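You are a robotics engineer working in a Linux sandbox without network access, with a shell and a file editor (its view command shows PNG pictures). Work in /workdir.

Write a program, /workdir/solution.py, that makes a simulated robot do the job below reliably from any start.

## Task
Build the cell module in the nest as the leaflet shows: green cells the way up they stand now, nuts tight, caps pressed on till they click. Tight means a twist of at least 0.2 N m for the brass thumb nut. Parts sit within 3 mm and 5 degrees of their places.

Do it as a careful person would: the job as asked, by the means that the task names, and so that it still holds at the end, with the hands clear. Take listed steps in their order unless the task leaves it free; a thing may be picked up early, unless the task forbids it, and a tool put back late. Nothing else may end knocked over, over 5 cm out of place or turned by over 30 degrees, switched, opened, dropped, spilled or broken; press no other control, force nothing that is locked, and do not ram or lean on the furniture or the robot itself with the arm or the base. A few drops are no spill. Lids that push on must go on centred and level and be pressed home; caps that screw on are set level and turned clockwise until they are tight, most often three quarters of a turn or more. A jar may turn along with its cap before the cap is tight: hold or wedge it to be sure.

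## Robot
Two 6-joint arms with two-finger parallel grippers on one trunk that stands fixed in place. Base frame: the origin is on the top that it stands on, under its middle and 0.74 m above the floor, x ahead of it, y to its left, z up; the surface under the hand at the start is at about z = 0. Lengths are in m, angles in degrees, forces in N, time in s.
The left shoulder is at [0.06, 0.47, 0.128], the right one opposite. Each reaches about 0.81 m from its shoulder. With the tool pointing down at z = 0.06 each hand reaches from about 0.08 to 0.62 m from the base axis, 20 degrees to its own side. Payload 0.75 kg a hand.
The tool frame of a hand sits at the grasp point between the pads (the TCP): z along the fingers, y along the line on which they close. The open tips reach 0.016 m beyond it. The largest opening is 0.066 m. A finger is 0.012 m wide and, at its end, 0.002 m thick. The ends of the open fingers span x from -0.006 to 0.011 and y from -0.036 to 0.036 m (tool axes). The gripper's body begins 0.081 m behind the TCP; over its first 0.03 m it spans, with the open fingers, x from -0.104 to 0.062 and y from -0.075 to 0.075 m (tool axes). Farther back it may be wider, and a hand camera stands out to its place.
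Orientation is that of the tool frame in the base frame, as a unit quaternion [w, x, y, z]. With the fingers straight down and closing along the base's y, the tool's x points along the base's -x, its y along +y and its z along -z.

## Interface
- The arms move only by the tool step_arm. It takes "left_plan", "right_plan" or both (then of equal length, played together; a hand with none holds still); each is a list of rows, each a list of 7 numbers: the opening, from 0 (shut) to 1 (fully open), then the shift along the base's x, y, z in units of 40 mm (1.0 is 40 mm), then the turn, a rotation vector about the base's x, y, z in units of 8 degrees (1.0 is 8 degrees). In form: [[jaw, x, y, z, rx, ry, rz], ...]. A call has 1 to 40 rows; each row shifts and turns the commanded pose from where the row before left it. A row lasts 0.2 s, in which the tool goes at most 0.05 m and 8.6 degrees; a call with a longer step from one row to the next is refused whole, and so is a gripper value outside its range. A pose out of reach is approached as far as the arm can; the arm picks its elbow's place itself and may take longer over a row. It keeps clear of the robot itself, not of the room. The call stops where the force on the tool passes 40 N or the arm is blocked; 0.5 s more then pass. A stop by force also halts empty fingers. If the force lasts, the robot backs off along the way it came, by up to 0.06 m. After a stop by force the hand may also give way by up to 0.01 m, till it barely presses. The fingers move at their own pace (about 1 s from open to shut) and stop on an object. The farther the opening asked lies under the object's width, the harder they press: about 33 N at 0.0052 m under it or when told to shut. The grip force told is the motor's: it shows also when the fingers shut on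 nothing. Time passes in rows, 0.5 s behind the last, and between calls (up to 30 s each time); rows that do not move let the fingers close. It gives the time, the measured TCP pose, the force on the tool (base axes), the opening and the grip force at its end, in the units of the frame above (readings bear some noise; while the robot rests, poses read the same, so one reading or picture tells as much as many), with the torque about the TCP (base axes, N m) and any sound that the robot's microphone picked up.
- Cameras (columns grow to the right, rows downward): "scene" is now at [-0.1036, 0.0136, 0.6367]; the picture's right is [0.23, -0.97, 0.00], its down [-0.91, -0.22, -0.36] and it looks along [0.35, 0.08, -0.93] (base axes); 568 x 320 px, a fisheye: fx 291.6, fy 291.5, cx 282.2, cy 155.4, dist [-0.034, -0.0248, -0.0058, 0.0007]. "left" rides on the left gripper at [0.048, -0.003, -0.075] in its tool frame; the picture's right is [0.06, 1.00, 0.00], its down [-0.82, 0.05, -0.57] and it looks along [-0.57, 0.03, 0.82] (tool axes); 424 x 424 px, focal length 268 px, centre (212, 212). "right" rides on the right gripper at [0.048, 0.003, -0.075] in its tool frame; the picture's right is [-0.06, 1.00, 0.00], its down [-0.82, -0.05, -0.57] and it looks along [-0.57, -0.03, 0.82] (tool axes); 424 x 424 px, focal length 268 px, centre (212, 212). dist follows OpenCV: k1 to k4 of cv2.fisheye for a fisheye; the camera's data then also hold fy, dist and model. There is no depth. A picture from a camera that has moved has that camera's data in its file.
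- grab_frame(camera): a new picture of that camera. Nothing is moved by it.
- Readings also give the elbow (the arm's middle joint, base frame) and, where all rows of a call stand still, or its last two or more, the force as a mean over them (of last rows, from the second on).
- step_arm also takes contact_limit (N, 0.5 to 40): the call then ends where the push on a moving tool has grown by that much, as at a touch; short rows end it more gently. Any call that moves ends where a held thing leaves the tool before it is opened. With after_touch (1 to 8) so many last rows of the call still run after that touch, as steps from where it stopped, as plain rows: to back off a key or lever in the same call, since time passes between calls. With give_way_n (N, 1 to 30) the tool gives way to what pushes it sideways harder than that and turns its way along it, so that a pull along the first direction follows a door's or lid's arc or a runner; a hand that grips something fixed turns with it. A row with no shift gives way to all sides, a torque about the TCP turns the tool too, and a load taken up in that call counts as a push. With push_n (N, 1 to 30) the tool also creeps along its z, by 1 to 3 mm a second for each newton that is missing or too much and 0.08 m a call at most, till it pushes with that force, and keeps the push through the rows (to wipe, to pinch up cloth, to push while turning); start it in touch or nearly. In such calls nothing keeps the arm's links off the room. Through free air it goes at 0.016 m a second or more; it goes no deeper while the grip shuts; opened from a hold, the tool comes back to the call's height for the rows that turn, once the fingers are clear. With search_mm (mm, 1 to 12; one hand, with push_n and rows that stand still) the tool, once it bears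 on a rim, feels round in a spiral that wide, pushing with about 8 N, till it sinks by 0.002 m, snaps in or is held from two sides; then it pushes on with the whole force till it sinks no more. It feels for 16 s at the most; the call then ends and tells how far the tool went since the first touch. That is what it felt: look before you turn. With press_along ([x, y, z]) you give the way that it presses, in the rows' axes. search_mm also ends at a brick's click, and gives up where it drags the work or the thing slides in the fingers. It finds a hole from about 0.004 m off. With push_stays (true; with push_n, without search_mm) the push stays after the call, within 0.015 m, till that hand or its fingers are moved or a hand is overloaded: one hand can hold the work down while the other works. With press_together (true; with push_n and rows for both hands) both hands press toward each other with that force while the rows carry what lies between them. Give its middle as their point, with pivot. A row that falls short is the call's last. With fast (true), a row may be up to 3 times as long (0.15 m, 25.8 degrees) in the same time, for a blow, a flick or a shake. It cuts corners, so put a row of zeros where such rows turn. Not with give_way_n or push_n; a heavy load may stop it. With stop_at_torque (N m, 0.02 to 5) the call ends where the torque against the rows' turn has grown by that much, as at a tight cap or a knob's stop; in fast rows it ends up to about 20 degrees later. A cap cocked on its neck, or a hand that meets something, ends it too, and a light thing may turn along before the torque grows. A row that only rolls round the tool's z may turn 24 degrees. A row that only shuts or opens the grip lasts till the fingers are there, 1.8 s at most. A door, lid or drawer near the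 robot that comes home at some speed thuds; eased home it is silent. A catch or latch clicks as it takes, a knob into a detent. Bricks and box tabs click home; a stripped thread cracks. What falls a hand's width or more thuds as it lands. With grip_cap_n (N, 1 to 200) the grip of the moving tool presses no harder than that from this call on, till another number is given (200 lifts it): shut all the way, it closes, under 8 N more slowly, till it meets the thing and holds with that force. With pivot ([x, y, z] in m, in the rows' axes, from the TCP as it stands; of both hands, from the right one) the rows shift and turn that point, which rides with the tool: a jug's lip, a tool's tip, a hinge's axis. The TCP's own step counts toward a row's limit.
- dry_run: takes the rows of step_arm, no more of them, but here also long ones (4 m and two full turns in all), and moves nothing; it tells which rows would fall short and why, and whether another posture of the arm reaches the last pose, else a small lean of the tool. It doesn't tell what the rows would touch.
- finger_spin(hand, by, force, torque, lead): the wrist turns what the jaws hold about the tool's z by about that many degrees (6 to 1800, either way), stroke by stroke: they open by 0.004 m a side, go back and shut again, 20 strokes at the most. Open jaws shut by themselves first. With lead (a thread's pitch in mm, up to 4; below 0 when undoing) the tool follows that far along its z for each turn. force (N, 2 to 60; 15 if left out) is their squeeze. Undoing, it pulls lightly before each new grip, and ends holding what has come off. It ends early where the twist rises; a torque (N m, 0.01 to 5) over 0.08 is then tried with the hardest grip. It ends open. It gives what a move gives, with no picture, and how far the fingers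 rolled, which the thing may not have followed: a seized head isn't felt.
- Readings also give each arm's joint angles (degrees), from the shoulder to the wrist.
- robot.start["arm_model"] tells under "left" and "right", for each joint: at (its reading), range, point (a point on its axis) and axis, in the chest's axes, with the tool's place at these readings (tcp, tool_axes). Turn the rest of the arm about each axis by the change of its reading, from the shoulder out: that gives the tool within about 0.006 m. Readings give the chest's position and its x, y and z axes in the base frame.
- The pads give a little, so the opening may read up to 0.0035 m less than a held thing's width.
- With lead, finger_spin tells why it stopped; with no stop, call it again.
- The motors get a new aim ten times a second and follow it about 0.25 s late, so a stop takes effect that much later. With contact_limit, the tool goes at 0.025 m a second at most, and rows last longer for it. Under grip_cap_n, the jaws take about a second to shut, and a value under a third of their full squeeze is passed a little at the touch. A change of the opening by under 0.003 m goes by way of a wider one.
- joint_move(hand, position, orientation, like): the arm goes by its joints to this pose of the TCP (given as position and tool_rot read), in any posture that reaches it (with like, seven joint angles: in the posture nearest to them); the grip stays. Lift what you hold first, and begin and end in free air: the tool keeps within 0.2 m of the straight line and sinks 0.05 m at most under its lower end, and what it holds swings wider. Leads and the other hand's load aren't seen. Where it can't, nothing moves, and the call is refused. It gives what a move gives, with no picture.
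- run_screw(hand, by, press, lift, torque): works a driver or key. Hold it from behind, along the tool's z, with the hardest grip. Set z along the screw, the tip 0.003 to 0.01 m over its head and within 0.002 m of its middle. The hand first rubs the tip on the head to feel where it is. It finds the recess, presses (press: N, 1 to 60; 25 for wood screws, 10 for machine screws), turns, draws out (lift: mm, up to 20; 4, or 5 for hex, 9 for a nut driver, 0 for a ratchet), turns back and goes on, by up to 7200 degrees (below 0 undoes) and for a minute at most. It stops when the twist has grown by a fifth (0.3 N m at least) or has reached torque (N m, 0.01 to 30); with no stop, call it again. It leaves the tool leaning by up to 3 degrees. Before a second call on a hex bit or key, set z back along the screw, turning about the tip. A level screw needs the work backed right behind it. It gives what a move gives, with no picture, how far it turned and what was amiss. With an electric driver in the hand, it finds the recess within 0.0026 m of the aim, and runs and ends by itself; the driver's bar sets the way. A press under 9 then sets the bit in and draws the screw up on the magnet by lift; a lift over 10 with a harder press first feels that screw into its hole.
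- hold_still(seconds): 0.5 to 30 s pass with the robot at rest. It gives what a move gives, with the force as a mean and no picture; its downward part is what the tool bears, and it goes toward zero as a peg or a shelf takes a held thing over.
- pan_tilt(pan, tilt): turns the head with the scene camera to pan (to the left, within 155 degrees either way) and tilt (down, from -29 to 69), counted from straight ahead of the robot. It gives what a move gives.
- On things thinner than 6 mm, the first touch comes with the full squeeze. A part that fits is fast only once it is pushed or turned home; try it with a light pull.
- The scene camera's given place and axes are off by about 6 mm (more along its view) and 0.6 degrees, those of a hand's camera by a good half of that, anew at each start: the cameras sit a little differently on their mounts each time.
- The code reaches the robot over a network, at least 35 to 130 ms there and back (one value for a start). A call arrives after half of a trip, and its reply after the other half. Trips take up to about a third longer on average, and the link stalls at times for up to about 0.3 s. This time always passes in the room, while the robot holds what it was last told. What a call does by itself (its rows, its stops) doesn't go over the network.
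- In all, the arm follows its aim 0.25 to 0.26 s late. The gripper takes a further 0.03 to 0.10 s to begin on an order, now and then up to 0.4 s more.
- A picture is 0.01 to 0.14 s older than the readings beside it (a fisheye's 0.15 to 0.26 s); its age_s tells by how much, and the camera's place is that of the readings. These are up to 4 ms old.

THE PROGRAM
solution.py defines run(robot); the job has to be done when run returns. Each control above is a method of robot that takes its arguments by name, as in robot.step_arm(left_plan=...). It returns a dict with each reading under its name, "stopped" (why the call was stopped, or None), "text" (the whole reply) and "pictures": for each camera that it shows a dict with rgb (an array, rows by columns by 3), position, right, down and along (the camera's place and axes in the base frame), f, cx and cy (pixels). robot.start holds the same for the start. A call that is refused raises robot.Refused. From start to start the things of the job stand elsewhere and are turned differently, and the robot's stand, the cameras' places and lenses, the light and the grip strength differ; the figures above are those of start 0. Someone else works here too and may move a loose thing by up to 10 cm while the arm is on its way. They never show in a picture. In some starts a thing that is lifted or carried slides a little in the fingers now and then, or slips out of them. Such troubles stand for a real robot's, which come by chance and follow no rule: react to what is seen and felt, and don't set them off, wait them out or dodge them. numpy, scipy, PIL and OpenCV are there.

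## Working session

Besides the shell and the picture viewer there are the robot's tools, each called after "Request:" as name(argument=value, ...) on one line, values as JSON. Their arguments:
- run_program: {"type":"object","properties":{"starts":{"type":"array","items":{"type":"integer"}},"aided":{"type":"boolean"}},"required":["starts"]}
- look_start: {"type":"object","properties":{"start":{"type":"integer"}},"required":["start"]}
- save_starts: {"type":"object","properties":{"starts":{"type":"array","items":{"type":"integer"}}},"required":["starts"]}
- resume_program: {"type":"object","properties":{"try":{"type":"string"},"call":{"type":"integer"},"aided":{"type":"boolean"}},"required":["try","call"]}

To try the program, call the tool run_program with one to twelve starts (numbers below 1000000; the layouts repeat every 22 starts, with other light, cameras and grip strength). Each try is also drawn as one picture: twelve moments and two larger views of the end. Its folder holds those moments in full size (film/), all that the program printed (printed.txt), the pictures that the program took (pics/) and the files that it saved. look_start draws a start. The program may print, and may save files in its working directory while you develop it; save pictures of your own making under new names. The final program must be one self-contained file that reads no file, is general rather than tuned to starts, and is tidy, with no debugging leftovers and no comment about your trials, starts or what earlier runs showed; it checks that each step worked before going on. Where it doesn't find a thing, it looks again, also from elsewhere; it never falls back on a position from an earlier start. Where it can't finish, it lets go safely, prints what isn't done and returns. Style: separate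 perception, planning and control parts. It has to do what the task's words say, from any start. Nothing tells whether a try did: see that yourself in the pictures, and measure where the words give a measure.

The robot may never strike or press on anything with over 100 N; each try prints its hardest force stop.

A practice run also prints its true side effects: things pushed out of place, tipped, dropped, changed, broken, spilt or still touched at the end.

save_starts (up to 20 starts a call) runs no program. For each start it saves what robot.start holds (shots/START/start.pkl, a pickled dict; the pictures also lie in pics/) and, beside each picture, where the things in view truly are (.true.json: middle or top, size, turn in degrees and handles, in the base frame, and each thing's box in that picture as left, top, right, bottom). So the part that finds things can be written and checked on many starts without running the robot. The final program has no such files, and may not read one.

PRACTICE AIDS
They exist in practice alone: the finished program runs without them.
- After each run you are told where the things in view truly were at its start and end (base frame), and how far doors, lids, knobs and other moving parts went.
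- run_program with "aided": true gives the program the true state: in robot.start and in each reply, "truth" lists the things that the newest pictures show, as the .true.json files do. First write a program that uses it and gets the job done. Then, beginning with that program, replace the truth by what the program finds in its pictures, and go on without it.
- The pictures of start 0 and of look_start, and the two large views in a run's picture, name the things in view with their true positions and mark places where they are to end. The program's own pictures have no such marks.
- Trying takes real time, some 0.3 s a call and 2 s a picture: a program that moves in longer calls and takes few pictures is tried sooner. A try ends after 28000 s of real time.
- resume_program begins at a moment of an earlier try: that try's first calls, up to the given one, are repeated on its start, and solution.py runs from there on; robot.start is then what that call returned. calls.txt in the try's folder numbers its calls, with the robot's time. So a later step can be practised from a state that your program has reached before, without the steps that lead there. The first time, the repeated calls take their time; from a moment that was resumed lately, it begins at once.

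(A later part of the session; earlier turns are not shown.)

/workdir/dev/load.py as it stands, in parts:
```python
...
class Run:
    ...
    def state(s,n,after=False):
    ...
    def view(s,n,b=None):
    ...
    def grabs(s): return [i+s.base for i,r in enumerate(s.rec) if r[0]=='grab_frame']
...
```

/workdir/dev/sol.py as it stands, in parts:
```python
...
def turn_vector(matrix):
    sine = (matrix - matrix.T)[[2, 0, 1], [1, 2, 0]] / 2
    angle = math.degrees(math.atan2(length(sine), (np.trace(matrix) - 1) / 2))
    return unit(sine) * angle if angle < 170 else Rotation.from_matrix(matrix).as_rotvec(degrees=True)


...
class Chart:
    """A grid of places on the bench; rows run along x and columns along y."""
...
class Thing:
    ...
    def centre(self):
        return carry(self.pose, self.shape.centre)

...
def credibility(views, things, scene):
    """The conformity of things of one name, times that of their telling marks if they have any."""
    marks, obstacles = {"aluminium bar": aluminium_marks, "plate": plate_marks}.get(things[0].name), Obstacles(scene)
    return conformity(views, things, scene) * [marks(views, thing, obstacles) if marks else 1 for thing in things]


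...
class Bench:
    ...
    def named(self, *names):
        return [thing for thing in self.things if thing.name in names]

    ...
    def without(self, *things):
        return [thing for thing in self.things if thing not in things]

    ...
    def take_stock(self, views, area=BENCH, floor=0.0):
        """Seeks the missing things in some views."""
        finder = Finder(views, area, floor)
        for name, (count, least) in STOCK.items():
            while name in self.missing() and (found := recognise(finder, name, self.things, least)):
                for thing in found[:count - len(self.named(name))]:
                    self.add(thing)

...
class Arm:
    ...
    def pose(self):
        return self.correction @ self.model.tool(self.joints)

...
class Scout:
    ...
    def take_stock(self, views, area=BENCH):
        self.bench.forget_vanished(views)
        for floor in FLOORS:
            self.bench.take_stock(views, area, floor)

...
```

```bash
cd /workdir; cat dev/a3.py dev/a4.py; cat src/20_shapes.py
```

```text
from load import *
R=Run('040_start65'); R.base=374
ns=[int(l[1:l.index(']')]) for l in open(R.dir+'/log.txt') if 'over alu' in l][int(sys.argv[1])::2][:7]
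for n in ns:
    b=R.state(506); vs=[R.view(k,b) for k in [g for g in R.grabs() if g<=n][-4:]]; place=SEATS[15].goal(b.bench)[:3,3]; t0=time.time()
    b.scout.take_stock(vs,Chart(place[:2]-170,place[:2]+170,2.0))
    print(n,[(t.pose[:3,3].round(1),turn_vector(t.pose[:3,:3]).round()) for t in b.bench.named('aluminium bar')],'%.1f'%(time.time()-t0),flush=True)
from load import *
rows=[]
for nm,a,c in (('041_start86',403,(339,30,20)),('041_start88',464,(360,-55,15)),('041_start91',449,(330,-63,25))):
    R=Run(nm); b=R.state(a); vs=[R.view(k,b) for k in [g for g in R.grabs() if g>a][:4]]
    rows.append(np.hstack([crop(v,c,130,[],380) for v in vs]))
cv2.imwrite('/workdir/tmp/m.png',np.vstack(rows))
# ======================================================================================
# The shapes of the things
# ======================================================================================

# An edge is sought where a mix of red, green and blue falls. "either" takes a rise as well, and
# "any" takes every change of colour.
HUES = {"light": (1 / 3, 1 / 3, 1 / 3), "dark": (-1 / 3, -1 / 3, -1 / 3), "any": (0, 0, 0),
        "either": (1 / 3, 1 / 3, 1 / 3), "green": (-0.5, 1, -0.5), "blue": (-1, 0, 1),
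        "brass": (0.5, 0.5, -1), "copper": (1, 0, -1), "red": (1, -0.5, -0.5)}
HUE_NAMES = list(HUES)
HUE_MIXES = np.array(list(HUES.values()), np.float32)

# The columns of a table of edge samples. A sample is seen while its front face is turned
# towards the camera and its back face away; OUT points to the side where its hue falls.
# A sample with a RADIUS lies on a rod's axis and stands for the rod's left or right side.
POINT, ALONG, OUT, FRONT, BACK = (slice(3 * k, 3 * k + 3) for k in range(5))
HUE, RADIUS, OWNER = 15, 16, 17


def samples(points, along, out, front, back, hue, radius=0.0):
    columns = np.broadcast_arrays(points, along, out, front, back)
    return np.column_stack([*columns, np.tile((HUE_NAMES.index(hue), radius, 0), (len(points), 1))])


def points_along(a, b, spacing):
    count = max(2, round(length(b - a) / spacing))
    return a + (np.arange(count)[:, None] + 0.5) / count * (b - a)


def outline(points, along, one, other, hue):
    """The edge between two faces, seen while it is on the thing's outline."""
    return np.vstack([samples(points, along, one + other, one, other, hue),
                      samples(points, along, one + other, other, one, hue)])


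def slab_outline(long, wide, zs, hue, spacing=6.0):
    half = np.array([long, wide, zs[1] - zs[0]]) / 2
    tables = []
    for along, one, other in ((X, Y, Z), (Y, Z, X), (Z, X, Y)):
        if along @ half > spacing:
            for a, b in itertools.product((-1, 1), repeat=2):
                middle = (a * one + b * other) * half + Z * np.mean(zs)
                points = points_along(middle - along * half, middle + along * half, spacing)
                tables.append(outline(points, along, a * one, b * other, hue))
    return np.vstack(tables)


def top_border(long, wide, z, hue, out=1, wall=0, spacing=6.0):
    """A rectangle on a top face. With a wall that faces outwards (1) or inwards (-1) below
    it, only the sides whose wall is turned away are used."""
    half = np.array([long, wide, 0]) / 2
    tables = []
    for along, side in ((X, Y), (X, -Y), (Y, X), (Y, -X)):
        middle = side * half + Z * z
        points = points_along(middle - along * half, middle + along * half, spacing)
        tables.append(samples(points, along, out * side, Z, wall * side if wall else -Z, hue))
    return np.vstack(tables)


def ring(centre, radius, hue, out=1, wall=0, face=Z, count=16):
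    """A circle on a flat face, with the same options as top_border."""
    radial = spokes(count)
    return samples(centre + radius * radial, np.cross(Z, radial), out * radial, face,
                   wall * radial if wall else -face, hue)


def rim(centre, radius, face, hue, count=20):
    """The rim at the end of a cylinder, seen where it is on the outline."""
    radial = spokes(count)
    return outline(centre + radius * radial, np.cross(Z, radial), face, radial, hue)


def rod(x, radius, zs, hue, spacing=3.0):
    """The two sides of an upright cylinder."""
    points = points_along(np.array([x, 0, zs[0]]), np.array([x, 0, zs[1]]), spacing)
    return np.vstack([samples(points, Z, Z, Z, Z, hue, side * radius) for side in (-1, 1)])


class Shape:
    """Convex solids, a table of edge samples, and the tint by which the thing is known.
    Details, if there are any, take the place of the edges in views from close by."""

    def __init__(self, solids, edges=(), tint=None, details=()):
        self.solids, self.tint = solids, tint
        self.edges = np.vstack([np.zeros((0, OWNER + 1)), *edges])
        self.details = np.vstack(details) if details else self.edges
        self.planes = np.array([solid.planes for solid in solids])
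        self.centres = np.array([solid.centre for solid in solids])
        self.radii = np.array([solid.radius for solid in solids])
        self.corners = np.vstack([solid.corners for solid in solids])
        self.centre, self.height = self.centres[0], self.corners[:, 2].max()

    def points(self):
        return surface(self.solids, 12.0)

    def hull_normals(self):
        return ConvexHull(self.corners).equations[:, :3]


class Thing:
    """A shape at a pose. Its origin is the middle of its underside."""

    def __init__(self, name, shape, pose):
        self.name, self.shape, self.pose = name, shape, pose

    @property
    def centre(self):
        return carry(self.pose, self.shape.centre)

    @property
    def corners(self):
        return carry(self.pose, self.shape.corners)

    @property
    def tilt(self):
        return angle_between(self.pose[:3, 2], Z)

    @property
    def resting_axes(self):
        """The axes once the thing lies on the side of its hull that is most nearly down."""
        normals = self.shape.hull_normals @ self.pose[:3, :3].T
        return turn_onto(normals[normals[:, 2].argmin()], -Z) @ self.pose[:3, :3]

    def at(self, pose):
        return Thing(self.name, self.shape, pose)

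    def laid(self, spot, axes):
        """The thing with these axes, its middle over a spot, and its lowest point as high as that."""
        lowest = (self.shape.corners @ axes[2]).min()
        return self.at(frame((spot - axes @ self.shape.centre) * (1, 1, 0) + Z * (spot[2] - lowest), axes))


NEST_FLOOR, NEST_TOP = 12.0, 22.0
CARRIER_LONG, CARRIER_WIDE, CARRIER_TOP, POCKET_FLOOR = 190.0, 58.0, 30.0, 4.0
STUD_X, STUD_SHOULDER, STUD_TOP = 84.0, 59.0, 85.0
PLATE_TOP, PIN_X, PIN_TOP = 10.0, 12.0, 17.0
CELL_RADIUS, CELL_TOP = 9.2, 65.0
BAR_LONG, BAR_WIDE, BAR_TOP = 92.0, 22.0, 3.0
BAR_STUD_X, BAR_PIN_X, POST_X, POST_RADIUS, POST_FOOT, POST_TOP = 35.0, -37.0, -13.0, 5.0, 9.0, 21.0
NUT_RADIUS, NUT_TOP, HUB_RADIUS, HUB_TOP = 13.0, 14.2, 6.0, 4.4
CAP_RADIUS, CAP_SHOULDER, CAP_TOP = 9.0, 15.5, 17.8
POCKETS = [((k - 2.5) * 22.0 + row * 5.5, row * 12.5) for row in (1, -1) for k in range(6)]


def nest_shape():
    walls = [block((-106, 106), (side * 30, side * 40), (NEST_FLOOR, NEST_TOP)) for side in (-1, 1)]
    ends = [block((side * 96, side * 106), (-40, 40), (NEST_FLOOR, NEST_TOP)) for side in (-1, 1)]
    return Shape([slab(250, 105, (0, NEST_FLOOR)), *walls, *ends],
                 [top_border(212.4, 80.2, NEST_TOP, "light", wall=1),
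                  top_border(192.2, 60.5, NEST_TOP, "light", out=-1, wall=-1),
                  top_border(250.5, 105.1, 11.5, "either", wall=1)], "grey")


def rest_shape():
    ribs = [block((x - 4, x + 4), (-40, 40), (6, 14)) for x in (-73, -1)]
    return Shape([slab(250, 90, (0, 6)), *ribs], [slab_outline(250.9, 90.7, (0, 5.8), "blue")], "blue")


def leaflet_shape():
    """The leaning board with the leaflet. Its origin is the middle of its front foot."""
    slope = np.array([0, 0.51, 0.86])
    foot = samples(points_along(-210 * X, 210 * X, 10.0) + Z, X, -Y, Z, -Z, "light")
    sides = [samples(side * 210 * X + points_along(0 * slope, 60 * slope, 4.0), slope, side * X, Z, -Z, "light")
             for side in (-1, 1)]
    corners = [side * 212 * X + corner for side in (-1, 1) for corner in (0 * Y, 175 * Y, 340 * slope)]
    return Shape([Solid(corners)], [foot, *sides], "grey")


def carrier_shape():
    posts = [drum(6.4, (CARRIER_TOP, STUD_SHOULDER), x) for x in (-STUD_X, STUD_X)]
    studs = [drum(3.0, (STUD_SHOULDER, STUD_TOP), x) for x in (-STUD_X, STUD_X)]
    mouths = [ring(np.array([x, y, CARRIER_TOP]), 10.9, "light", count=12) for x, y in POCKETS]
    border = slab_outline(CARRIER_LONG, CARRIER_WIDE, (0, CARRIER_TOP), "dark")
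    return Shape([slab(CARRIER_LONG, CARRIER_WIDE, (0, CARRIER_TOP)), *posts, *studs], [border], "dark",
                 [border, *(mouth[np.abs(mouth[:, OUT] @ X) < 0.9] for mouth in mouths)])


def plate_shape():
    pins = [drum(2.0, (PLATE_TOP, PIN_TOP), x) for x in (-PIN_X, PIN_X)]
    return Shape([slab(CARRIER_LONG, CARRIER_WIDE, (0, PLATE_TOP)), *pins],
                 [slab_outline(CARRIER_LONG, CARRIER_WIDE, (0, PLATE_TOP), "dark", 4.0)], "dark")


def cell_shape():
    top, sides = CELL_TOP * Z, (3, CELL_TOP - 3)
    edges = [rim(0 * Z, CELL_RADIUS, -Z, "green"), rim(top, CELL_RADIUS, Z, "green"),
             ring(top, 6.45, "either", out=-1), rod(0, CELL_RADIUS, sides, "green")]
    details = [rim(0 * Z, 9.3, -Z, "green", 32), rim(0 * Z, 8.9, -Z, "light", 32), rim(top - 0.3 * Z, 8.9, Z, "either", 32),
               ring(top, 6.45, "either", out=-1, count=24), rod(0, 9.4, sides, "green"), rod(0, CELL_RADIUS, sides, "either")]
    return Shape([drum(CELL_RADIUS, (0, CELL_TOP))], edges, "green", details)


def bar_flanks():
    """The long borders of a bar's two narrow sides, seen from nearly straight before them."""
    tables = []
    for side, (z, out) in itertools.product((-Y, Y), ((0, -Z), (BAR_TOP, Z))):
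        points = points_along(-BAR_LONG / 2 * X, BAR_LONG / 2 * X, 3.0) + side * BAR_WIDE / 2 + Z * z
        tables.append(samples(points, X, out, 0.2 * side - out, -0.8 * side - out, "light"))
    return np.vstack(tables)


def bar_shape(hue):
    solids = [slab(BAR_LONG, BAR_WIDE, (0, BAR_TOP)), drum(8.0, (BAR_TOP, POST_FOOT), POST_X),
              drum(POST_RADIUS, (POST_FOOT, POST_TOP), POST_X)]
    edges = [ring(np.array([x, 0, BAR_TOP]), radius, "light" if hue == "either" else hue, out=-1, count=12)
             for x, radius in ((BAR_STUD_X, 3.3), (BAR_PIN_X, 2.4))]
    edges += [rim(np.array([POST_X, 0, POST_TOP - 0.7]), POST_RADIUS, Z, "either", 12),
              rod(POST_X, POST_RADIUS, (POST_FOOT, POST_TOP - 2), "either", 1.5)]
    if hue == "copper":
        return Shape(solids, [slab_outline(BAR_LONG, BAR_WIDE, (0, BAR_TOP), hue, 3.0), *edges], hue)
    top, underside = (top_border(BAR_LONG, BAR_WIDE, z, hue, spacing=3.0) for z in (BAR_TOP, 0))
    underside[:, FRONT.start:BACK.stop] *= -1
    return Shape(solids, [top, underside, bar_flanks(), *edges], "grey")


def nut_shape():
    top, sides = NUT_TOP * Z, (HUB_TOP + 1, NUT_TOP - 1)
    edges = [rim(HUB_TOP * Z, NUT_RADIUS, -Z, "brass", 28), rim(top, NUT_RADIUS, Z, "brass", 28),
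             ring(top, 3.4, "dark", count=12), ring(0 * Z, 3.4, "dark", face=-Z, count=12),
             rod(0, NUT_RADIUS, sides, "brass"), rim(0 * Z, HUB_RADIUS, -Z, "either", 12)]
    details = [ring(top, 3.4, "any", count=12), ring(0 * Z, 3.4, "any", face=-Z, count=12),
               ring(0 * Z, HUB_RADIUS, "any", face=-Z, count=12), rod(0, 13.3, sides, "brass")]
    for centre, radius, face in ((top, 13.05, Z), (3.8 * Z, 13.3, -Z)):
        details += [ring(centre, radius, "any", wall=-1, face=face, count=32),
                    *(rim(centre, radius, face, hue, 32) for hue in ("brass", "any"))]
    return Shape([drum(NUT_RADIUS, (HUB_TOP, NUT_TOP)), drum(HUB_RADIUS, (0, HUB_TOP))], edges, "brass", details)


def cap_shape(tint):
    def contour(hue, count):
        return [rim(0 * Z, CAP_RADIUS, -Z, hue, count), rim(CAP_SHOULDER * Z, CAP_RADIUS, Z, hue, count),
                rod(0, CAP_RADIUS, (1, CAP_SHOULDER - 1), hue, 2.0)]

    details = [*contour("any", 28), ring(CAP_TOP * Z, 6.8, "any", count=20), *(contour(tint, 28) if tint == "red" else [])]
    return Shape([drum(CAP_RADIUS, (0, CAP_TOP))], contour(tint, 20), tint, details)


SHAPES = {"nest": nest_shape(), "rest": rest_shape(), "leaflet": leaflet_shape(), "carrier": carrier_shape(),
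          "rack": Shape([slab(180, 137, (0, 21))], [slab_outline(178, 135, (0, 20.5), "dark")], "dark"),
          "plate": plate_shape(), "cell": cell_shape(), "nut": nut_shape(),
          "copper bar": bar_shape("copper"), "aluminium bar": bar_shape("either"),
          "red cap": cap_shape("red"), "black cap": cap_shape("dark")}
FIXTURES = ("nest", "rest", "rack", "leaflet")


def make(name, pose):
    return Thing(name, SHAPES[name], pose)


def edge_table(things, close=False):
    """The edge samples of several things in the base frame."""
    tables = []
    for number, thing in enumerate(things):
        table = (thing.shape.details if close else thing.shape.edges).copy()
        table[:, :HUE] = (table[:, :HUE].reshape(-1, 3) @ thing.pose[:3, :3].T).reshape(-1, HUE)
        table[:, POINT] += thing.pose[:3, 3]
        table[:, OWNER] = number
        tables.append(table)
    return np.vstack(tables)


def facing_edges(table, eye):
    """The samples of a table that are turned towards an eye."""
    sight = eye - table[:, POINT]
    facing = (dot(sight, table[:, FRONT]) > 0.08 * length(sight)) & (dot(sight, table[:, BACK]) < 0)
    towards = sight - dot(sight, table[:, ALONG])[:, None] * table[:, ALONG]
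    rods = (table[:, RADIUS] != 0) & (length(towards) > np.maximum(0.12 * length(sight), 1.3 * np.abs(table[:, RADIUS])))
    sides, towards = table[rods], towards[rods]
    share = sides[:, RADIUS, None] / length(towards)[:, None]
    sideways = np.sign(share) * np.cross(sides[:, ALONG], unit(towards))
    sides[:, OUT] = np.abs(share) * unit(towards) + np.sqrt(1 - share ** 2) * sideways
    sides[:, POINT] += np.abs(sides[:, RADIUS, None]) * sides[:, OUT]
    return np.vstack([table[facing], sides])
```

```bash
cd /workdir; cat src/30_views.py; cat dev/load.py
```

```text
# ======================================================================================
# Perception: pictures, and fitting the edges of known shapes to them
# ======================================================================================

# By how many pixels an edge of each hue is seen too far out.
EDGE_BIAS = np.array([{"dark": -0.5, "green": -0.6, "blue": -0.9}.get(name, 0.0) for name in HUE_NAMES])
EDGE_NOISE = 0.35
VIEW_SPREAD = np.array([0.4, 0.4, 0.4, 0.1, 0.1, 0.1])
CLOSE_BY = 215.0


BENCH = Chart((-30, -560), (620, 580), 2.0)


def dark_spots(image):
    """How much darker each pixel is than a small ring all around it."""
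    bright = image.max(2) + 0.15
    spots = np.zeros_like(bright)
    for radius in (3, 4.5, 7):
        around = np.zeros((17, 17), np.uint8)
        around[tuple((8 + radius * spokes(12)[:, :2]).round().astype(int).T)] = 1
        darkest, brightest = cv2.erode(bright, around), cv2.dilate(bright, around)
        spots = np.maximum(spots, (1 - bright / darkest) * ramp(darkest, 0.55, 0.7) * ramp(darkest / brightest, 0.6, 0.8))
    return cv2.GaussianBlur(cv2.dilate(ramp(spots, 0.05, 0.25), np.ones((2, 2))), (0, 0), 0.8)


def bright_lines(image):
    """How much each pixel lies on a thin line that is brighter than both its sides."""
    above = cv2.morphologyEx(image.min(2), cv2.MORPH_TOPHAT, np.ones((6, 6), np.uint8))
    return cv2.GaussianBlur(cv2.dilate(ramp(above, 0.06, 0.22), np.ones((3, 3))), (0, 0), 0.8)


def likeness(image, tint):
    """How much each pixel looks like a tint, from 0 to 1."""
    red, green, blue = np.moveaxis(image, -1, 0) + 0.03
    if tint == "spot":
        return dark_spots(image)
    if tint == "line":
        return bright_lines(image)
    if tint == "glint":
        return ramp(cv2.dilate(green, np.ones((3, 3))), 0.45, 0.7)
    if tint == "dark":
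        return ramp(np.maximum(np.maximum(red, green), blue), 0.55, 0.4) * ramp(blue - red, 0.2, 0.12)
    if tint == "grey":
        return ramp(green, 0.45, 0.6) * ramp(np.abs(red - blue) / green, 0.3, 0.2)
    if tint == "paper":
        return ramp(red, 1.1, 1.25)
    if tint == "blue":
        return ramp(blue / red, 1.3, 1.6) * ramp(blue, 0.2, 0.3)
    if tint == "cream":
        return ramp(red / blue, 1.04, 1.12) * ramp(red / blue, 1.5, 1.35) * ramp(green, 0.8, 1.0)
    if tint == "green":
        return ramp(green / blue, 1.08, 1.18) * ramp(green / red, 1.0, 1.04) * ramp(green, 0.2, 0.3)
    warm = ramp(red / blue, 1.35, 1.7) * ramp(red, 0.2, 0.3)
    yellowness = (green - blue) / np.maximum(red - blue, 1e-3)
    if tint == "brass":
        return warm * ramp(yellowness, 0.5, 0.6) * ramp(yellowness, 1.05, 0.95)
    if tint == "copper":
        return warm * ramp(yellowness, 0.14, 0.22) * ramp(yellowness, 0.6, 0.5)
    return warm * ramp(yellowness, 0.2, 0.12)


def camera_pose(picture):
    axes = Rotation.from_matrix(np.array([picture[k] for k in ("right", "down", "along")]).T)
    return frame(1000 * np.array(picture["position"]), axes.as_matrix())


def straightened(picture):
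    """A picture as a pinhole camera would take it: colours, valid pixels, camera matrix."""
    rgb = picture["rgb"].astype(np.float32)
    matrix = np.array([[picture["f"], 0, picture["cx"] - 0.5],
                       [0, picture.get("fy", picture["f"]), picture["cy"] - 0.5], [0, 0, 1]])
    if "dist" not in picture:
        return rgb, np.ones(rgb.shape[:2], bool), matrix
    wide = np.array([[picture["f"], 0, 380], [0, picture["f"], 220], [0, 0, 1]])
    maps = cv2.fisheye.initUndistortRectifyMap(matrix, np.array(picture["dist"], float), np.eye(3),
                                               wide, (760, 440), cv2.CV_32FC1)
    valid = cv2.remap(np.ones(rgb.shape[:2], np.float32), *maps, cv2.INTER_LINEAR) > 0.99
    return cv2.remap(rgb, *maps, cv2.INTER_CUBIC, borderMode=cv2.BORDER_REPLICATE), valid, wide


class View:
    """A picture, scaled so that the bench is (1, 1, 1), and the pose of its camera."""

    def __init__(self, picture, others, model=None, joints=None, opening=FULL_OPENING):
        rgb, self.valid, self.matrix = straightened(picture)
        self.image = cv2.GaussianBlur(np.maximum(rgb, 0), (0, 0), 0.7)
        self.size = np.array(self.image.shape[1::-1])
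        self.model, self.joints, self.opening = model, joints, opening
        self.unsettled = camera_pose(picture)
        self.slack = np.zeros(6)
        self.others, self.tints = others, {}
        self.update()
        self.image /= self.bench_colour()

    def bench_colour(self):
        pixels = self.project(BENCH.points(0)[::3, ::3].reshape(-1, 3))
        columns, rows = pixels[self.shows(pixels)].round().astype(int).T
        colours = self.image[rows, columns]
        grey = (colours.min(1) > 0.65 * colours.max(1)) & (colours.mean(1) > 60)
        return np.median(colours[grey], axis=0) if grey.sum() > 20 else np.float32(140)

    def update(self):
        """Takes over a new calibration or a new slack, the error of this one view."""
        if self.model is not None:
            self.unsettled = self.model.camera(self.joints)
        self.pose = nudged(self.unsettled, self.slack)
        self.eye = self.pose[:3, 3]
        self.clear = self.valid & ~self.silhouette(self.others, 2)
        if self.model is not None:
            self.tool = self.pose @ inverse(self.model.camera_in_tool())
            self.fingers = Thing("fingers", fingers_shape(round(self.opening)), self.tool)
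            self.clear &= ~self.silhouette([self.fingers], 3)

    def between_fingers(self):
        """The same view for things in the hand, which may lie in front of the fingers."""
        view = copy.copy(self)
        view.clear = self.valid
        return view

    def project(self, points):
        """Pixels of points in the base frame; those behind the camera fall far outside."""
        local = (points - self.eye) @ self.pose[:3, :3]
        flat = local[..., :2] / np.maximum(local[..., 2:], 1e-3)
        return np.clip(flat * self.matrix.diagonal()[:2] + self.matrix[:2, 2], -1e4, 1e4)

    def lay(self, layer, chart, z):
        """A layer of this view, laid onto a chart at height z."""
        plane = np.array([[0, chart.step, chart.low[0]], [chart.step, 0, chart.low[1]], [0, 0, z], [0, 0, 1]])
        return cv2.warpPerspective(layer, self.matrix @ inverse(self.pose)[:3] @ plane, chart.shape[::-1],
                                   flags=cv2.INTER_LINEAR | cv2.WARP_INVERSE_MAP)

    def tinted(self, tint, where=...):
        """The likeness to a tint, of the whole picture or at some rows and columns."""
        if tint not in self.tints:
            self.tints[tint] = np.round(255 * likeness(self.image, tint)).astype(np.uint8)
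        return self.tints[tint][where] / np.float32(255)

    def bench_weight(self):
        """How much each pixel tells about the bench: steep and near sight lines count most."""
        pixels = np.dstack([*np.indices(self.size[::-1], np.float32)[::-1], np.ones(self.size[::-1], np.float32)])
        down = -unit(pixels @ (self.pose[:3, :3] @ np.linalg.inv(self.matrix)).T)[..., 2]
        return (self.clear * ramp(down, 0.3, 0.55) * down * 300 / self.eye[2]).astype(np.float16)

    def shows(self, pixels, border=4):
        """Whether the pixels lie in the picture and beside the hand's own fingers."""
        inside = ((pixels > border) & (pixels < self.size - 1 - border)).all(-1)
        columns, rows = np.moveaxis(np.where(inside[..., None], pixels, 0).round().astype(int), -1, 0)
        return inside & self.clear[rows, columns]

    def silhouette(self, things, grow=0):
        mask = np.zeros(self.image.shape[:2], np.uint8)
        for thing in things:
            for solid in thing.shape.solids:
                corners = carry(thing.pose, solid.corners)
                depth = (corners - self.eye) @ self.pose[:3, 2]
                ahead, behind = depth > 10, depth <= 10
                share = (depth[ahead, None] - 10) / (depth[ahead, None] - depth[behind])
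                cut = corners[ahead, None] + share[..., None] * (corners[behind] - corners[ahead, None])
                if ahead.any():
                    pixels = self.project(np.vstack([corners[ahead], cut.reshape(-1, 3)]))
                    hull = cv2.convexHull(np.round(8 * pixels).astype(np.int32))
                    cv2.fillConvexPoly(mask, hull, 1, shift=3)
        return cv2.dilate(mask, np.ones((2 * grow + 1,) * 2, np.uint8)) > 0

    def edges_in_sight(self, table, obstacles):
        """The edge samples that this view shows, with their pixels and outward normals."""
        table = facing_edges(table, self.eye)
        table = table[self.shows(self.project(table[:, POINT]))]
        table = table[~obstacles.hide(self.eye, table[:, POINT])]
        across = np.cross(table[:, ALONG], table[:, POINT] - self.eye)
        across *= np.where(dot(across, table[:, OUT]) < 0, -1, 1)[:, None]
        return table, self.project(table[:, POINT]), unit((across @ self.pose[:3, :3])[:, :2])

    def find_edges(self, pixels, normals, hues, reach):
        """How far along its normal each edge truly lies, and how strong it is."""
        if not len(pixels):
            return np.zeros(0), np.zeros(0)
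        steps = np.arange(-reach - 1, reach + 1.01, 0.5)
        line = pixels[:, None] + steps[:, None] * normals[:, None]
        sideways = normals[:, None, ::-1] * (-1, 1)
        colours = sum(cv2.remap(self.image, (line + k * sideways).astype(np.float32), None,
                                cv2.INTER_CUBIC, borderMode=cv2.BORDER_REPLICATE) for k in (-1, 0, 1))
        changes = (colours[:, :-2] - colours[:, 2:]) / 3
        fall = np.einsum("nsc,nc->ns", changes, HUE_MIXES[hues])
        either, every = (hues == HUE_NAMES.index(name) for name in ("either", "any"))
        fall[either], fall[every] = np.abs(fall[either]), 0.6 * length(changes[every])
        before, here, after, steps = fall[:, :-2], fall[:, 1:-1], fall[:, 2:], steps[2:-2]
        peaks = np.where((here >= before) & (here > after), np.maximum(here, 0), 0)
        best = np.arange(len(pixels)), (peaks * np.exp(-0.8 * (steps / reach) ** 2)).argmax(1)
        curve = np.minimum(before[best] - 2 * here[best] + after[best], -1e-6)
        fine = np.clip(0.25 * (before[best] - after[best]) / curve, -0.25, 0.25)
        return steps[best[1]] + fine - EDGE_BIAS[hues], peaks[best]


class Guess:
    """What is known of a thing's pose before a fit: a spread along and about the axes of a pivot."""

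    def __init__(self, thing, spread, pivot=None):
        self.thing, self.pose = thing, thing.pose
        pivot = frame(thing.pose[:3, 3]) if pivot is None else pivot
        lever = np.eye(6)
        lever[:3, 3:] = np.radians(np.cross(np.eye(3), pivot[:3, 3] - thing.pose[:3, 3]).T)
        scaled = np.kron(np.eye(2), pivot[:3, :3].T) @ lever / np.asarray(spread, float)[:, None]
        self.weight = scaled.T @ scaled

    def pull(self):
        return self.weight @ step_between(self.thing.pose, self.pose)


def sliding(thing, spread=10.0, yaw=10.0):
    """The thing keeps its height and its tilt."""
    return Guess(thing, (spread, spread, 0.02, 0.01, 0.01, yaw))


def floating(thing, spread=10.0, angle=20.0):
    return Guess(thing, [spread] * 3 + [angle] * 3)


class Matches:
    """The edges of some things in one view: how far off they are, and how that changes
    when a thing or the view is nudged."""

    def __init__(self, view, things, table, obstacles, reach):
        table, pixels, normals = view.edges_in_sight(table, obstacles)
        self.owners = table[:, OWNER].astype(int)
        self.misses, strengths = view.find_edges(pixels, normals, table[:, HUE].astype(int), reach)
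        self.weights = (ramp(strengths, 0.012, 0.07) / (EDGE_NOISE * reach) ** 2
                        / (1 + (self.misses / (0.3 * reach)) ** 2) ** 2)
        self.met = ramp(strengths, 0.012, 0.03) * ramp(np.abs(self.misses), 1.3, 0.5)
        points = table[:, POINT]
        self.lengths = length(np.cross(table[:, ALONG], unit(points - view.eye)))
        slopes = dot(view.project(points + 0.01 * np.eye(3)[:, None]) - pixels, normals).T / 0.01
        origins = np.array([thing.pose[:3, 3] for thing in things])[self.owners]
        self.of_thing = np.hstack([slopes, np.radians(np.cross(points - origins, slopes))])
        self.of_view = -np.hstack([slopes, np.radians(np.cross(points - view.eye, slopes))])


def all_matches(views, things, scene, reach):
    close = [length(view.eye - things[0].centre) < CLOSE_BY for view in views]
    tables, obstacles = {flag: edge_table(things, flag) for flag in set(close)}, Obstacles(scene)
    return [Matches(view, things, tables[flag], obstacles, reach) for view, flag in zip(views, close)]


def agreement(views, things, scene):
    """For each thing the share of its edges that the views confirm, and how many they show.
    Foreshortened edges count less."""
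    met, seen = np.zeros(len(things)), np.zeros(len(things))
    for matches in all_matches(views, things, scene, 2):
        met += np.bincount(matches.owners, matches.met * matches.lengths, len(things))
        seen += np.bincount(matches.owners, matches.lengths, len(things))
    return met / np.maximum(seen, 1), seen


def fit(views, guesses, scene, reaches):
    """Moves each guessed thing until its edges meet those in the views. The scene hides what
    lies behind it, and each reach (pixels) is one round."""
    things = [guess.thing for guess in guesses]
    for reach in reaches:
        normal = np.array([guess.weight for guess in guesses])
        gradient = np.array([guess.pull() for guess in guesses])
        for matches in all_matches(views, things, scene, reach):
            weights = (np.arange(len(things))[:, None] == matches.owners) * matches.weights
            weighted = weights[:, None] * matches.of_thing.T
            normal += weighted @ matches.of_thing
            gradient += weighted @ matches.misses
        for thing, step in zip(things, np.linalg.solve(normal, gradient[..., None])[..., 0]):
            thing.pose = nudged(thing.pose, step)


def adjust(views, guesses, scene, reaches, models=(), view_spread=VIEW_SPREAD):
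    """Like fit, but the views and the given arm models move along with the things."""
    things = [guess.thing for guess in guesses]
    count = len(ArmModel.ERROR_SPREAD)
    view_at, model_at = 6 * len(things), 6 * (len(things) + len(views))
    for reach in reaches:
        normal = block_diag(*(guess.weight for guess in guesses), *(np.diag(view_spread ** -2.0) for _ in views),
                            *(np.diag(model.ERROR_SPREAD ** -2) for model in models))
        gradient = np.concatenate([*(guess.pull() for guess in guesses),
                                   *(-view.slack / view_spread ** 2 for view in views),
                                   *(-model.errors / model.ERROR_SPREAD ** 2 for model in models)])
        for number, (view, matches) in enumerate(zip(views, all_matches(views, things, scene, reach))):
            rows = np.zeros((len(matches.owners), len(gradient)))
            np.put_along_axis(rows, 6 * matches.owners[:, None] + np.arange(6), matches.of_thing, 1)
            rows[:, view_at + 6 * number:][:, :6] = matches.of_view
            if view.model in models:
                effects = matches.of_view @ view.model.effects(view.joints)
                rows[:, model_at + count * models.index(view.model):][:, :count] = effects
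            used = np.flatnonzero(rows.any(0))
            weighted = rows[:, used] * matches.weights[:, None]
            normal[np.ix_(used, used)] += weighted.T @ rows[:, used]
            gradient[used] += weighted.T @ matches.misses
        step = np.linalg.solve(normal, gradient)
        for number, thing in enumerate(things):
            thing.pose = nudged(thing.pose, step[6 * number:][:6])
        for number, model in enumerate(models):
            model.errors = model.errors + step[model_at + count * number:][:count]
        for number, view in enumerate(views):
            view.slack = view.slack + step[view_at + 6 * number:][:6]
            view.update()


from dbg import *
import glob
def records(path):
    out=[]
    with open(path+'/rec.pkl','rb') as f:
        while True:
            try: n,k,r=pickle.load(f)
            except EOFError: break
            if isinstance(r,dict):
                for p in r.get('pictures',{}).values(): p['rgb']=cv2.imdecode(np.frombuffer(p.pop('png'),np.uint8),1)
            out.append((n,k,r))
    return out
class Dummy: pass
def survey_dir(s): return glob.glob('/workdir/runs/00[89]_start%d'%s)[0]
def load(path):
    if isinstance(path,int): path=survey_dir(path)
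    rec=records(path); d=Dummy(); d.start=rec[0][2]; rig=Rig(d); views=[]; truth=[]
    for n,k,r in rec:
        if not isinstance(r,dict): continue
        for t in r.get('truth') or []:
            truth=[u for u in truth if not(u['name']==t['name'] and ('green' not in t['name'] or np.hypot(*np.subtract(u['centre'],t['centre'])[:2])<0.008))]+[t]
        if n=='grab_frame':
            c=k['camera']; p=r['pictures'][c]
            if c=='scene': v=View(p,rig.bodies())
            else: a=rig.arms[HANDS.index(c)]; v=View(p,rig.bodies(a),a.model,a.joints,a.opening)
            v.cam=c; v.rgb=p['rgb']; v.arm_joints={h:a.joints for h,a in zip(HANDS,rig.arms)}; views.append(v)
        elif 'clock' in r:
            for a in rig.arms: a.read(r)
    return rig,views,truth
def loadcal(s):
    rig,views,truth=load(s)
    fx,err=pickle.load(open('/workdir/tmp/cal%d.pkl'%s,'rb'))
    for h,a in zip(HANDS,rig.arms): a.model.errors=err[h]
    for v in views: v.update()
    return rig,views,truth,{k:make(k,p) for k,p in fx.items()}
def quickcal(rig,views,fx):
    things=list(fx.values()); rest=fx['rest']; alld=[]
    for hand,arm in zip(HANDS,rig.arms):
        hv=[v for v in views[:21] if v.cam==hand]
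        order=[v for v in hv if len(v.edges_in_sight(edge_table([rest]),Obstacles([]))[1])>25]
        adjust(order,[sliding(rest,.1,.1)],[],(60,50,40,30,20,15,10,7,5,3),models=[arm.model]); alld+=order
    r=adjust(alld,[sliding(t,5,1) for t in things],things,(4,3,3,2,2),models=[a.model for a in rig.arms])
    for v in views: v.update()
    return r
def onplane(v,o,a,b,ar,br,S=4,grid=10,g=0.6,lab=20):
    """picture on plane o+a*u+b*w, u in ar (to the right), w in br (downwards)"""
    n,m=int((ar[1]-ar[0])*S),int((br[1]-br[0])*S); o2=o+a*ar[0]+b*br[0]
    H=v.matrix@inverse(v.pose)[:3]@np.array([[*a/S,0],[*b/S,0],[*o2,1]]).T
    im=cv2.warpPerspective(bgr(v,g),H,(n,m),flags=cv2.INTER_CUBIC|cv2.WARP_INVERSE_MAP); ov=im.copy()
    for u in range(int(np.ceil(ar[0]/grid)*grid),int(ar[1]),grid):
        x=int(round((u-ar[0])*S)); cv2.line(ov,(x,0),(x,m),(0,255,255) if u else (0,0,255),1)
        if u%lab==0: cv2.putText(im,str(u),(x+1,m-3),0,.35,(0,0,255),1)
    for w in range(int(np.ceil(br[0]/grid)*grid),int(br[1]),grid):
        y=int(round((w-br[0])*S)); cv2.line(ov,(0,y),(n,y),(0,255,255) if w else (0,0,255),1)
        if w%lab==0: cv2.putText(im,str(w),(1,y-1),0,.35,(0,0,255),1)
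    return cv2.addWeighted(im,.75,ov,.25,0)
def loadbench(s):
    th,err=pickle.load(open('/workdir/tmp/found%d.pkl'%s,'rb')); b=Bench(); b.things+=[make(n,p) for n,p in th]
    models=[ArmModel(h) for h in HANDS]
    for m,e in zip(models,err): m.errors=e
    return b,models
class Run:
    def __init__(s,name):
        s.dir='/workdir/runs/'+name; s.rec=[]
        with open(s.dir+'/rec.pkl','rb') as f:
            while True:
                try: s.rec.append(pickle.load(f))
                except EOFError: break
        s.rec=[r for r in s.rec if isinstance(r[2],dict)]
        s.cps=sorted(int(os.path.basename(f)[2:-4]) for f in glob.glob(s.dir+'/cp*.pkl'))
        s.base=0 if 'pictures' in s.rec[0][2] and s.rec[0][2]['clock']<0.5 else s.cps[0]
    def state(s,n,after=False):
        k=min(c for c in s.cps if c>=n) if after else max([c for c in s.cps if c<=n],default=s.cps[0])
        st=pickle.load(open(s.dir+'/cp%d.pkl'%k,'rb')); d=Dummy()
        eye=dict(position=[0,0,0],right=[1,0,0],down=[0,1,0],along=[0,0,1])
        d.start={**[r[2] for r in s.rec[:n-s.base+1] if 'clock' in r[2]][-1],'pictures':{h:eye for h in HANDS}}
        b=Builder(d); th=[]
        for nm,dd in st['things']: t=make(nm,dd['pose']); vars(t).update(dd); th.append(t)
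        b.bench.things+=th
        b.bench.module={i:th[k] for i,k in st['module'].items()} if isinstance(st['module'],dict) else [th[k] for k in st['module']]
        for a,dd in zip(b.rig.arms,st['arms']): a.model.errors=dd['errors']; a.model.mount=dd['mount']
        return b
    def view(s,n,b=None):
        b=b or s.state(n); name,k,r=s.rec[n-s.base]; c=k['camera']; p=dict(r['pictures'][c])
        last=[r[2] for r in s.rec[:n-s.base+1] if 'clock' in r[2]][-1]
        for a in b.rig.arms: a.read(last)
        num=sum(1 for r in s.rec[:n-s.base+1] if r[0]=='grab_frame')
        files=sorted((f for f in glob.glob(s.dir+'/pics/*.png') if not os.path.basename(f).startswith('000')),key=lambda f:int(os.path.basename(f).split('_')[0]))
        p['rgb']=cv2.imread(files[num-1])[...,::-1]; assert c in files[num-1]
        if c=='scene': v=View(p,b.rig.bodies())
        else: a=b.rig.arms[HANDS.index(c)]; v=View(p,b.rig.bodies(a),a.model,a.joints,a.opening); v.arm=a
        v.cam=c; v.rgb=p['rgb']; return v
    def grabs(s): return [i+s.base for i,r in enumerate(s.rec) if r[0]=='grab_frame']
import os
def cheapview(d):
    v=View.__new__(View); v.image=cv2.GaussianBlur(d['rgb'].astype(np.float32),(0,0),.7)/d['scale']; v.size=np.array([424,424]); v.valid=np.ones((424,424),bool)
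    v.matrix=d['matrix']; v.pose=v.unsettled=d['pose']; v.eye=v.pose[:3,3]; v.tool=v.pose@inverse(d['mount']); v.tints={}; v.model=True; v.opening=d['opening']
    v.fingers=Thing('fingers',fingers_shape(round(v.opening)),v.tool); v.clear=v.valid&~v.silhouette([v.fingers],3); return v
def cheapbench(th):
    b=Bench(); b.things+=[make(*t) for t in th]; return b
def crop(v,c,half,things=(),size=300,scene=()):
    p=v.project(np.array(c,float)); s=max(8,half*v.matrix[0,0]/length(v.eye-c)); k=size/(2*s)
    M=np.array([[k,0,size/2-k*p[0]],[0,k,size/2-k*p[1]]]); im=cv2.warpAffine(bgr(v),M,(size,size),flags=cv2.INTER_CUBIC)
    if len(things):
        t,px,n=v.edges_in_sight(edge_table(things,length(v.eye-c)<CLOSE_BY),Obstacles([*scene])); m,st=v.find_edges(px,n,t[:,HUE].astype(int),2)
        for q,a,b in zip(px,m,st): cv2.circle(im,tuple(np.round(M@[*q,1]).astype(int).tolist()),1,(255,0,255) if abs(a)<1 and b>.02 else (0,0,255),-1)
    return np.ascontiguousarray(im[::-1,::-1]) if v.model else im
def views_of(r,a,b,st=None):
    st=st or r.state(b); return [r.view(n,st) for n in r.grabs() if a<=n<=b]
```

```bash
cd /workdir/dev; python a4.py; cat > a5.py <<'E'
from load import *
import sol
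for nm,a,c in (('041_start86',403,(338,49,25)),('041_start88',464,(361,-50,15)),('041_start91',449,(330,-63,27))):
    R=Run(nm); gs=[g for g in R.grabs() if g>a]
    for k in range(2):
        b=R.state(a); vs=[R.view(j,b) for j in gs[4*k:4*k+4]]; place=np.array(c,float); t0=time.time()
        b.scout.take_stock(vs,Chart(place[:2]-170,place[:2]+170,2.0))
        print(nm,gs[4*k:4*k+4],c,[(t.centre.round(1),turn_vector(t.pose[:3,:3]).round(),round(t.tilt),credibility(vs,[t],b.bench.without(t)).round(2)) for t in b.bench.named('plate')],'%.1f'%(time.time()-t0),flush=True)
E
python a5.py; for s in 86 88 91; do echo == $s; grep -v -E "bring|sight|shut|rolled|>>" ../runs/041_start$s/log.txt | awk -F'[][]' '$2>=400' | grep -E "plate" | cut -c1-170 | head -22; done
```

```text
041_start86 [406, 408, 410, 414] (338, 49, 25) [] 3.2
041_start86 [416, 427, 429, 431] (338, 49, 25) [] 1.0
041_start88 [467, 470, 472, 474] (361, -50, 15) [] 2.4
041_start88 [477, 480, 482, 484] (361, -50, 15) [] 3.0
041_start91 [452, 455, 457, 459] (330, -63, 27) [] 2.9
041_start91 [462, 465, 467, 469] (330, -63, 27) [] 2.6
== 86
[403] SETBACK the plate was dropped on purpose
[403]   FORGET plate [327.9  50.4 138.8] [ -0.5  -0.  -90.1]
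[403] CHECKPOINT 13 plate t=608 cpu 138
[414]   found plate 0.52 [339.2  53.4  16.9] [-121.1 -117.8   15. ] tilt 166
[414] PLAN NONE plate ['[339.2  53.4  16.9] [-121.1 -117.8   15. ]']
[422] CHECKPOINT 13 plate t=651 cpu 141
[434] PLAN NONE plate ['[339.2  53.4  16.9] [-121.1 -117.8   15. ]']
[450] CHECKPOINT 13 plate t=0 cpu 150
[450] PLAN NONE plate ['[339.2  53.4  16.9] [-121.1 -117.8   15. ]']
[450] PLAN NONE plate ['[339.2  53.4  16.9] [-121.1 -117.8   15. ]']
[450] SETBACK there is no way to grip the plate
[450]   FORGET plate [339.2  53.4  16.9] [-121.1 -117.8   15. ]
[450] CHECKPOINT 13 plate t=0 cpu 152
[470] EVERYWHERE ['plate']
[528]   missing ['plate']
[547] EVERYWHERE ['plate']
[605]   found plate 0.46 [332.3  52.3  16.9] [ 6.8  6.5 89.2] tilt 8
[605] PLAN NONE plate ['[332.3  52.3  16.9] [ 6.8  6.5 89.2]']
[605] PLAN NONE plate ['[332.3  52.3  16.9] [ 6.8  6.5 89.2]']
[605] PLAN NONE plate ['[332.3  52.3  16.9] [ 6.8  6.5 89.2]']
[605] SETBACK there is no way to grip the plate
[605]   FORGET plate [332.3  52.3  16.9] [ 6.8  6.5 89.2]
== 88
[437] CHECKPOINT 13 plate t=0 cpu 126
[454] CHECKPOINT 13 plate t=0 cpu 128
[454] PLAN plate right cost 0.01 final [ 397.5 -357.8   -0. ] [  -0.     0.  -104.1] lean 0 0 grip [-2.5  0.  18.5] [180.   0.   0.] open 66 66
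[456]   confirm plate True 0.85 first 0.84 [-0.33 -1.13  0.   -0.   -0.   -0.01]
[464] SETBACK the plate was dropped on purpose
[464]   FORGET plate [321.8 -54.8 138.7] [ -0.4  -0.  -89.6]
[464] CHECKPOINT 13 plate t=739 cpu 129
[484] EVERYWHERE ['plate']
[542]   missing ['plate']
[562] EVERYWHERE ['plate']
[620]   missing ['plate']
[620] SETBACK the plate cannot be found
[620] CHECKPOINT 13 plate t=0 cpu 157
[640] EVERYWHERE ['plate']
[698]   missing ['plate']
[698] SETBACK the plate cannot be found
[698] CHECKPOINT 13 plate t=0 cpu 171
[718]   found plate 0.48 [357.6 -55.   33.7] [119.8 126.3   2.7] tilt 174
[718] PLAN plate right cost 22.01 via [ 309.2 -370.7   74.9] [ 20.4  49.2 -41.8] [357.6 -55.   33.7] [119.8 126.3   2.7] lean 47 78 grip [-61.2   0.   -0.1] [ 0. 50.  0.]
[720]   confirm plate True 0.46 first 0.41 [ 1.08  0.25 -0.32 -0.05 -0.39 -0.77]
[729] SETBACK the fingers missed the plate
[729]   FORGET plate [358.7 -54.7  33.4] [120.4 125.2   3. ]
== 91
[439] CHECKPOINT 13 plate t=0 cpu 146
[439] PLAN plate right cost 0.14 final [ 189.  -171.3    0. ] [ -0.    0.  -70.3] lean 10 10 grip [-0.3  0.  18.7] [179.3   0.  -15.7] open 66 66
[441]   confirm plate True 0.68 first 0.68 [-0.06 -0.65  0.    0.   -0.   -0.12]
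[449] SETBACK the plate was dropped on purpose
[449]   FORGET plate [323.6 -61.  138.5] [ -0.   -0.2 -89.8]
[449] CHECKPOINT 13 plate t=659 cpu 146
[469] EVERYWHERE ['plate']
[523]   missing ['plate']
[543] EVERYWHERE ['plate']
[601]   missing ['plate']
[601] SETBACK the plate cannot be found
[601] CHECKPOINT 13 plate t=0 cpu 175
[621] EVERYWHERE ['plate']
[678]   missing ['plate']
[678] SETBACK the plate cannot be found
[678] CHECKPOINT 13 plate t=0 cpu 190
[699] EVERYWHERE ['plate']
[751]   missing ['plate']
[751] SETBACK the plate cannot be found
[751] CHECKPOINT 13 plate t=0 cpu 202
[771] EVERYWHERE ['plate']
[828]   missing ['plate']
```

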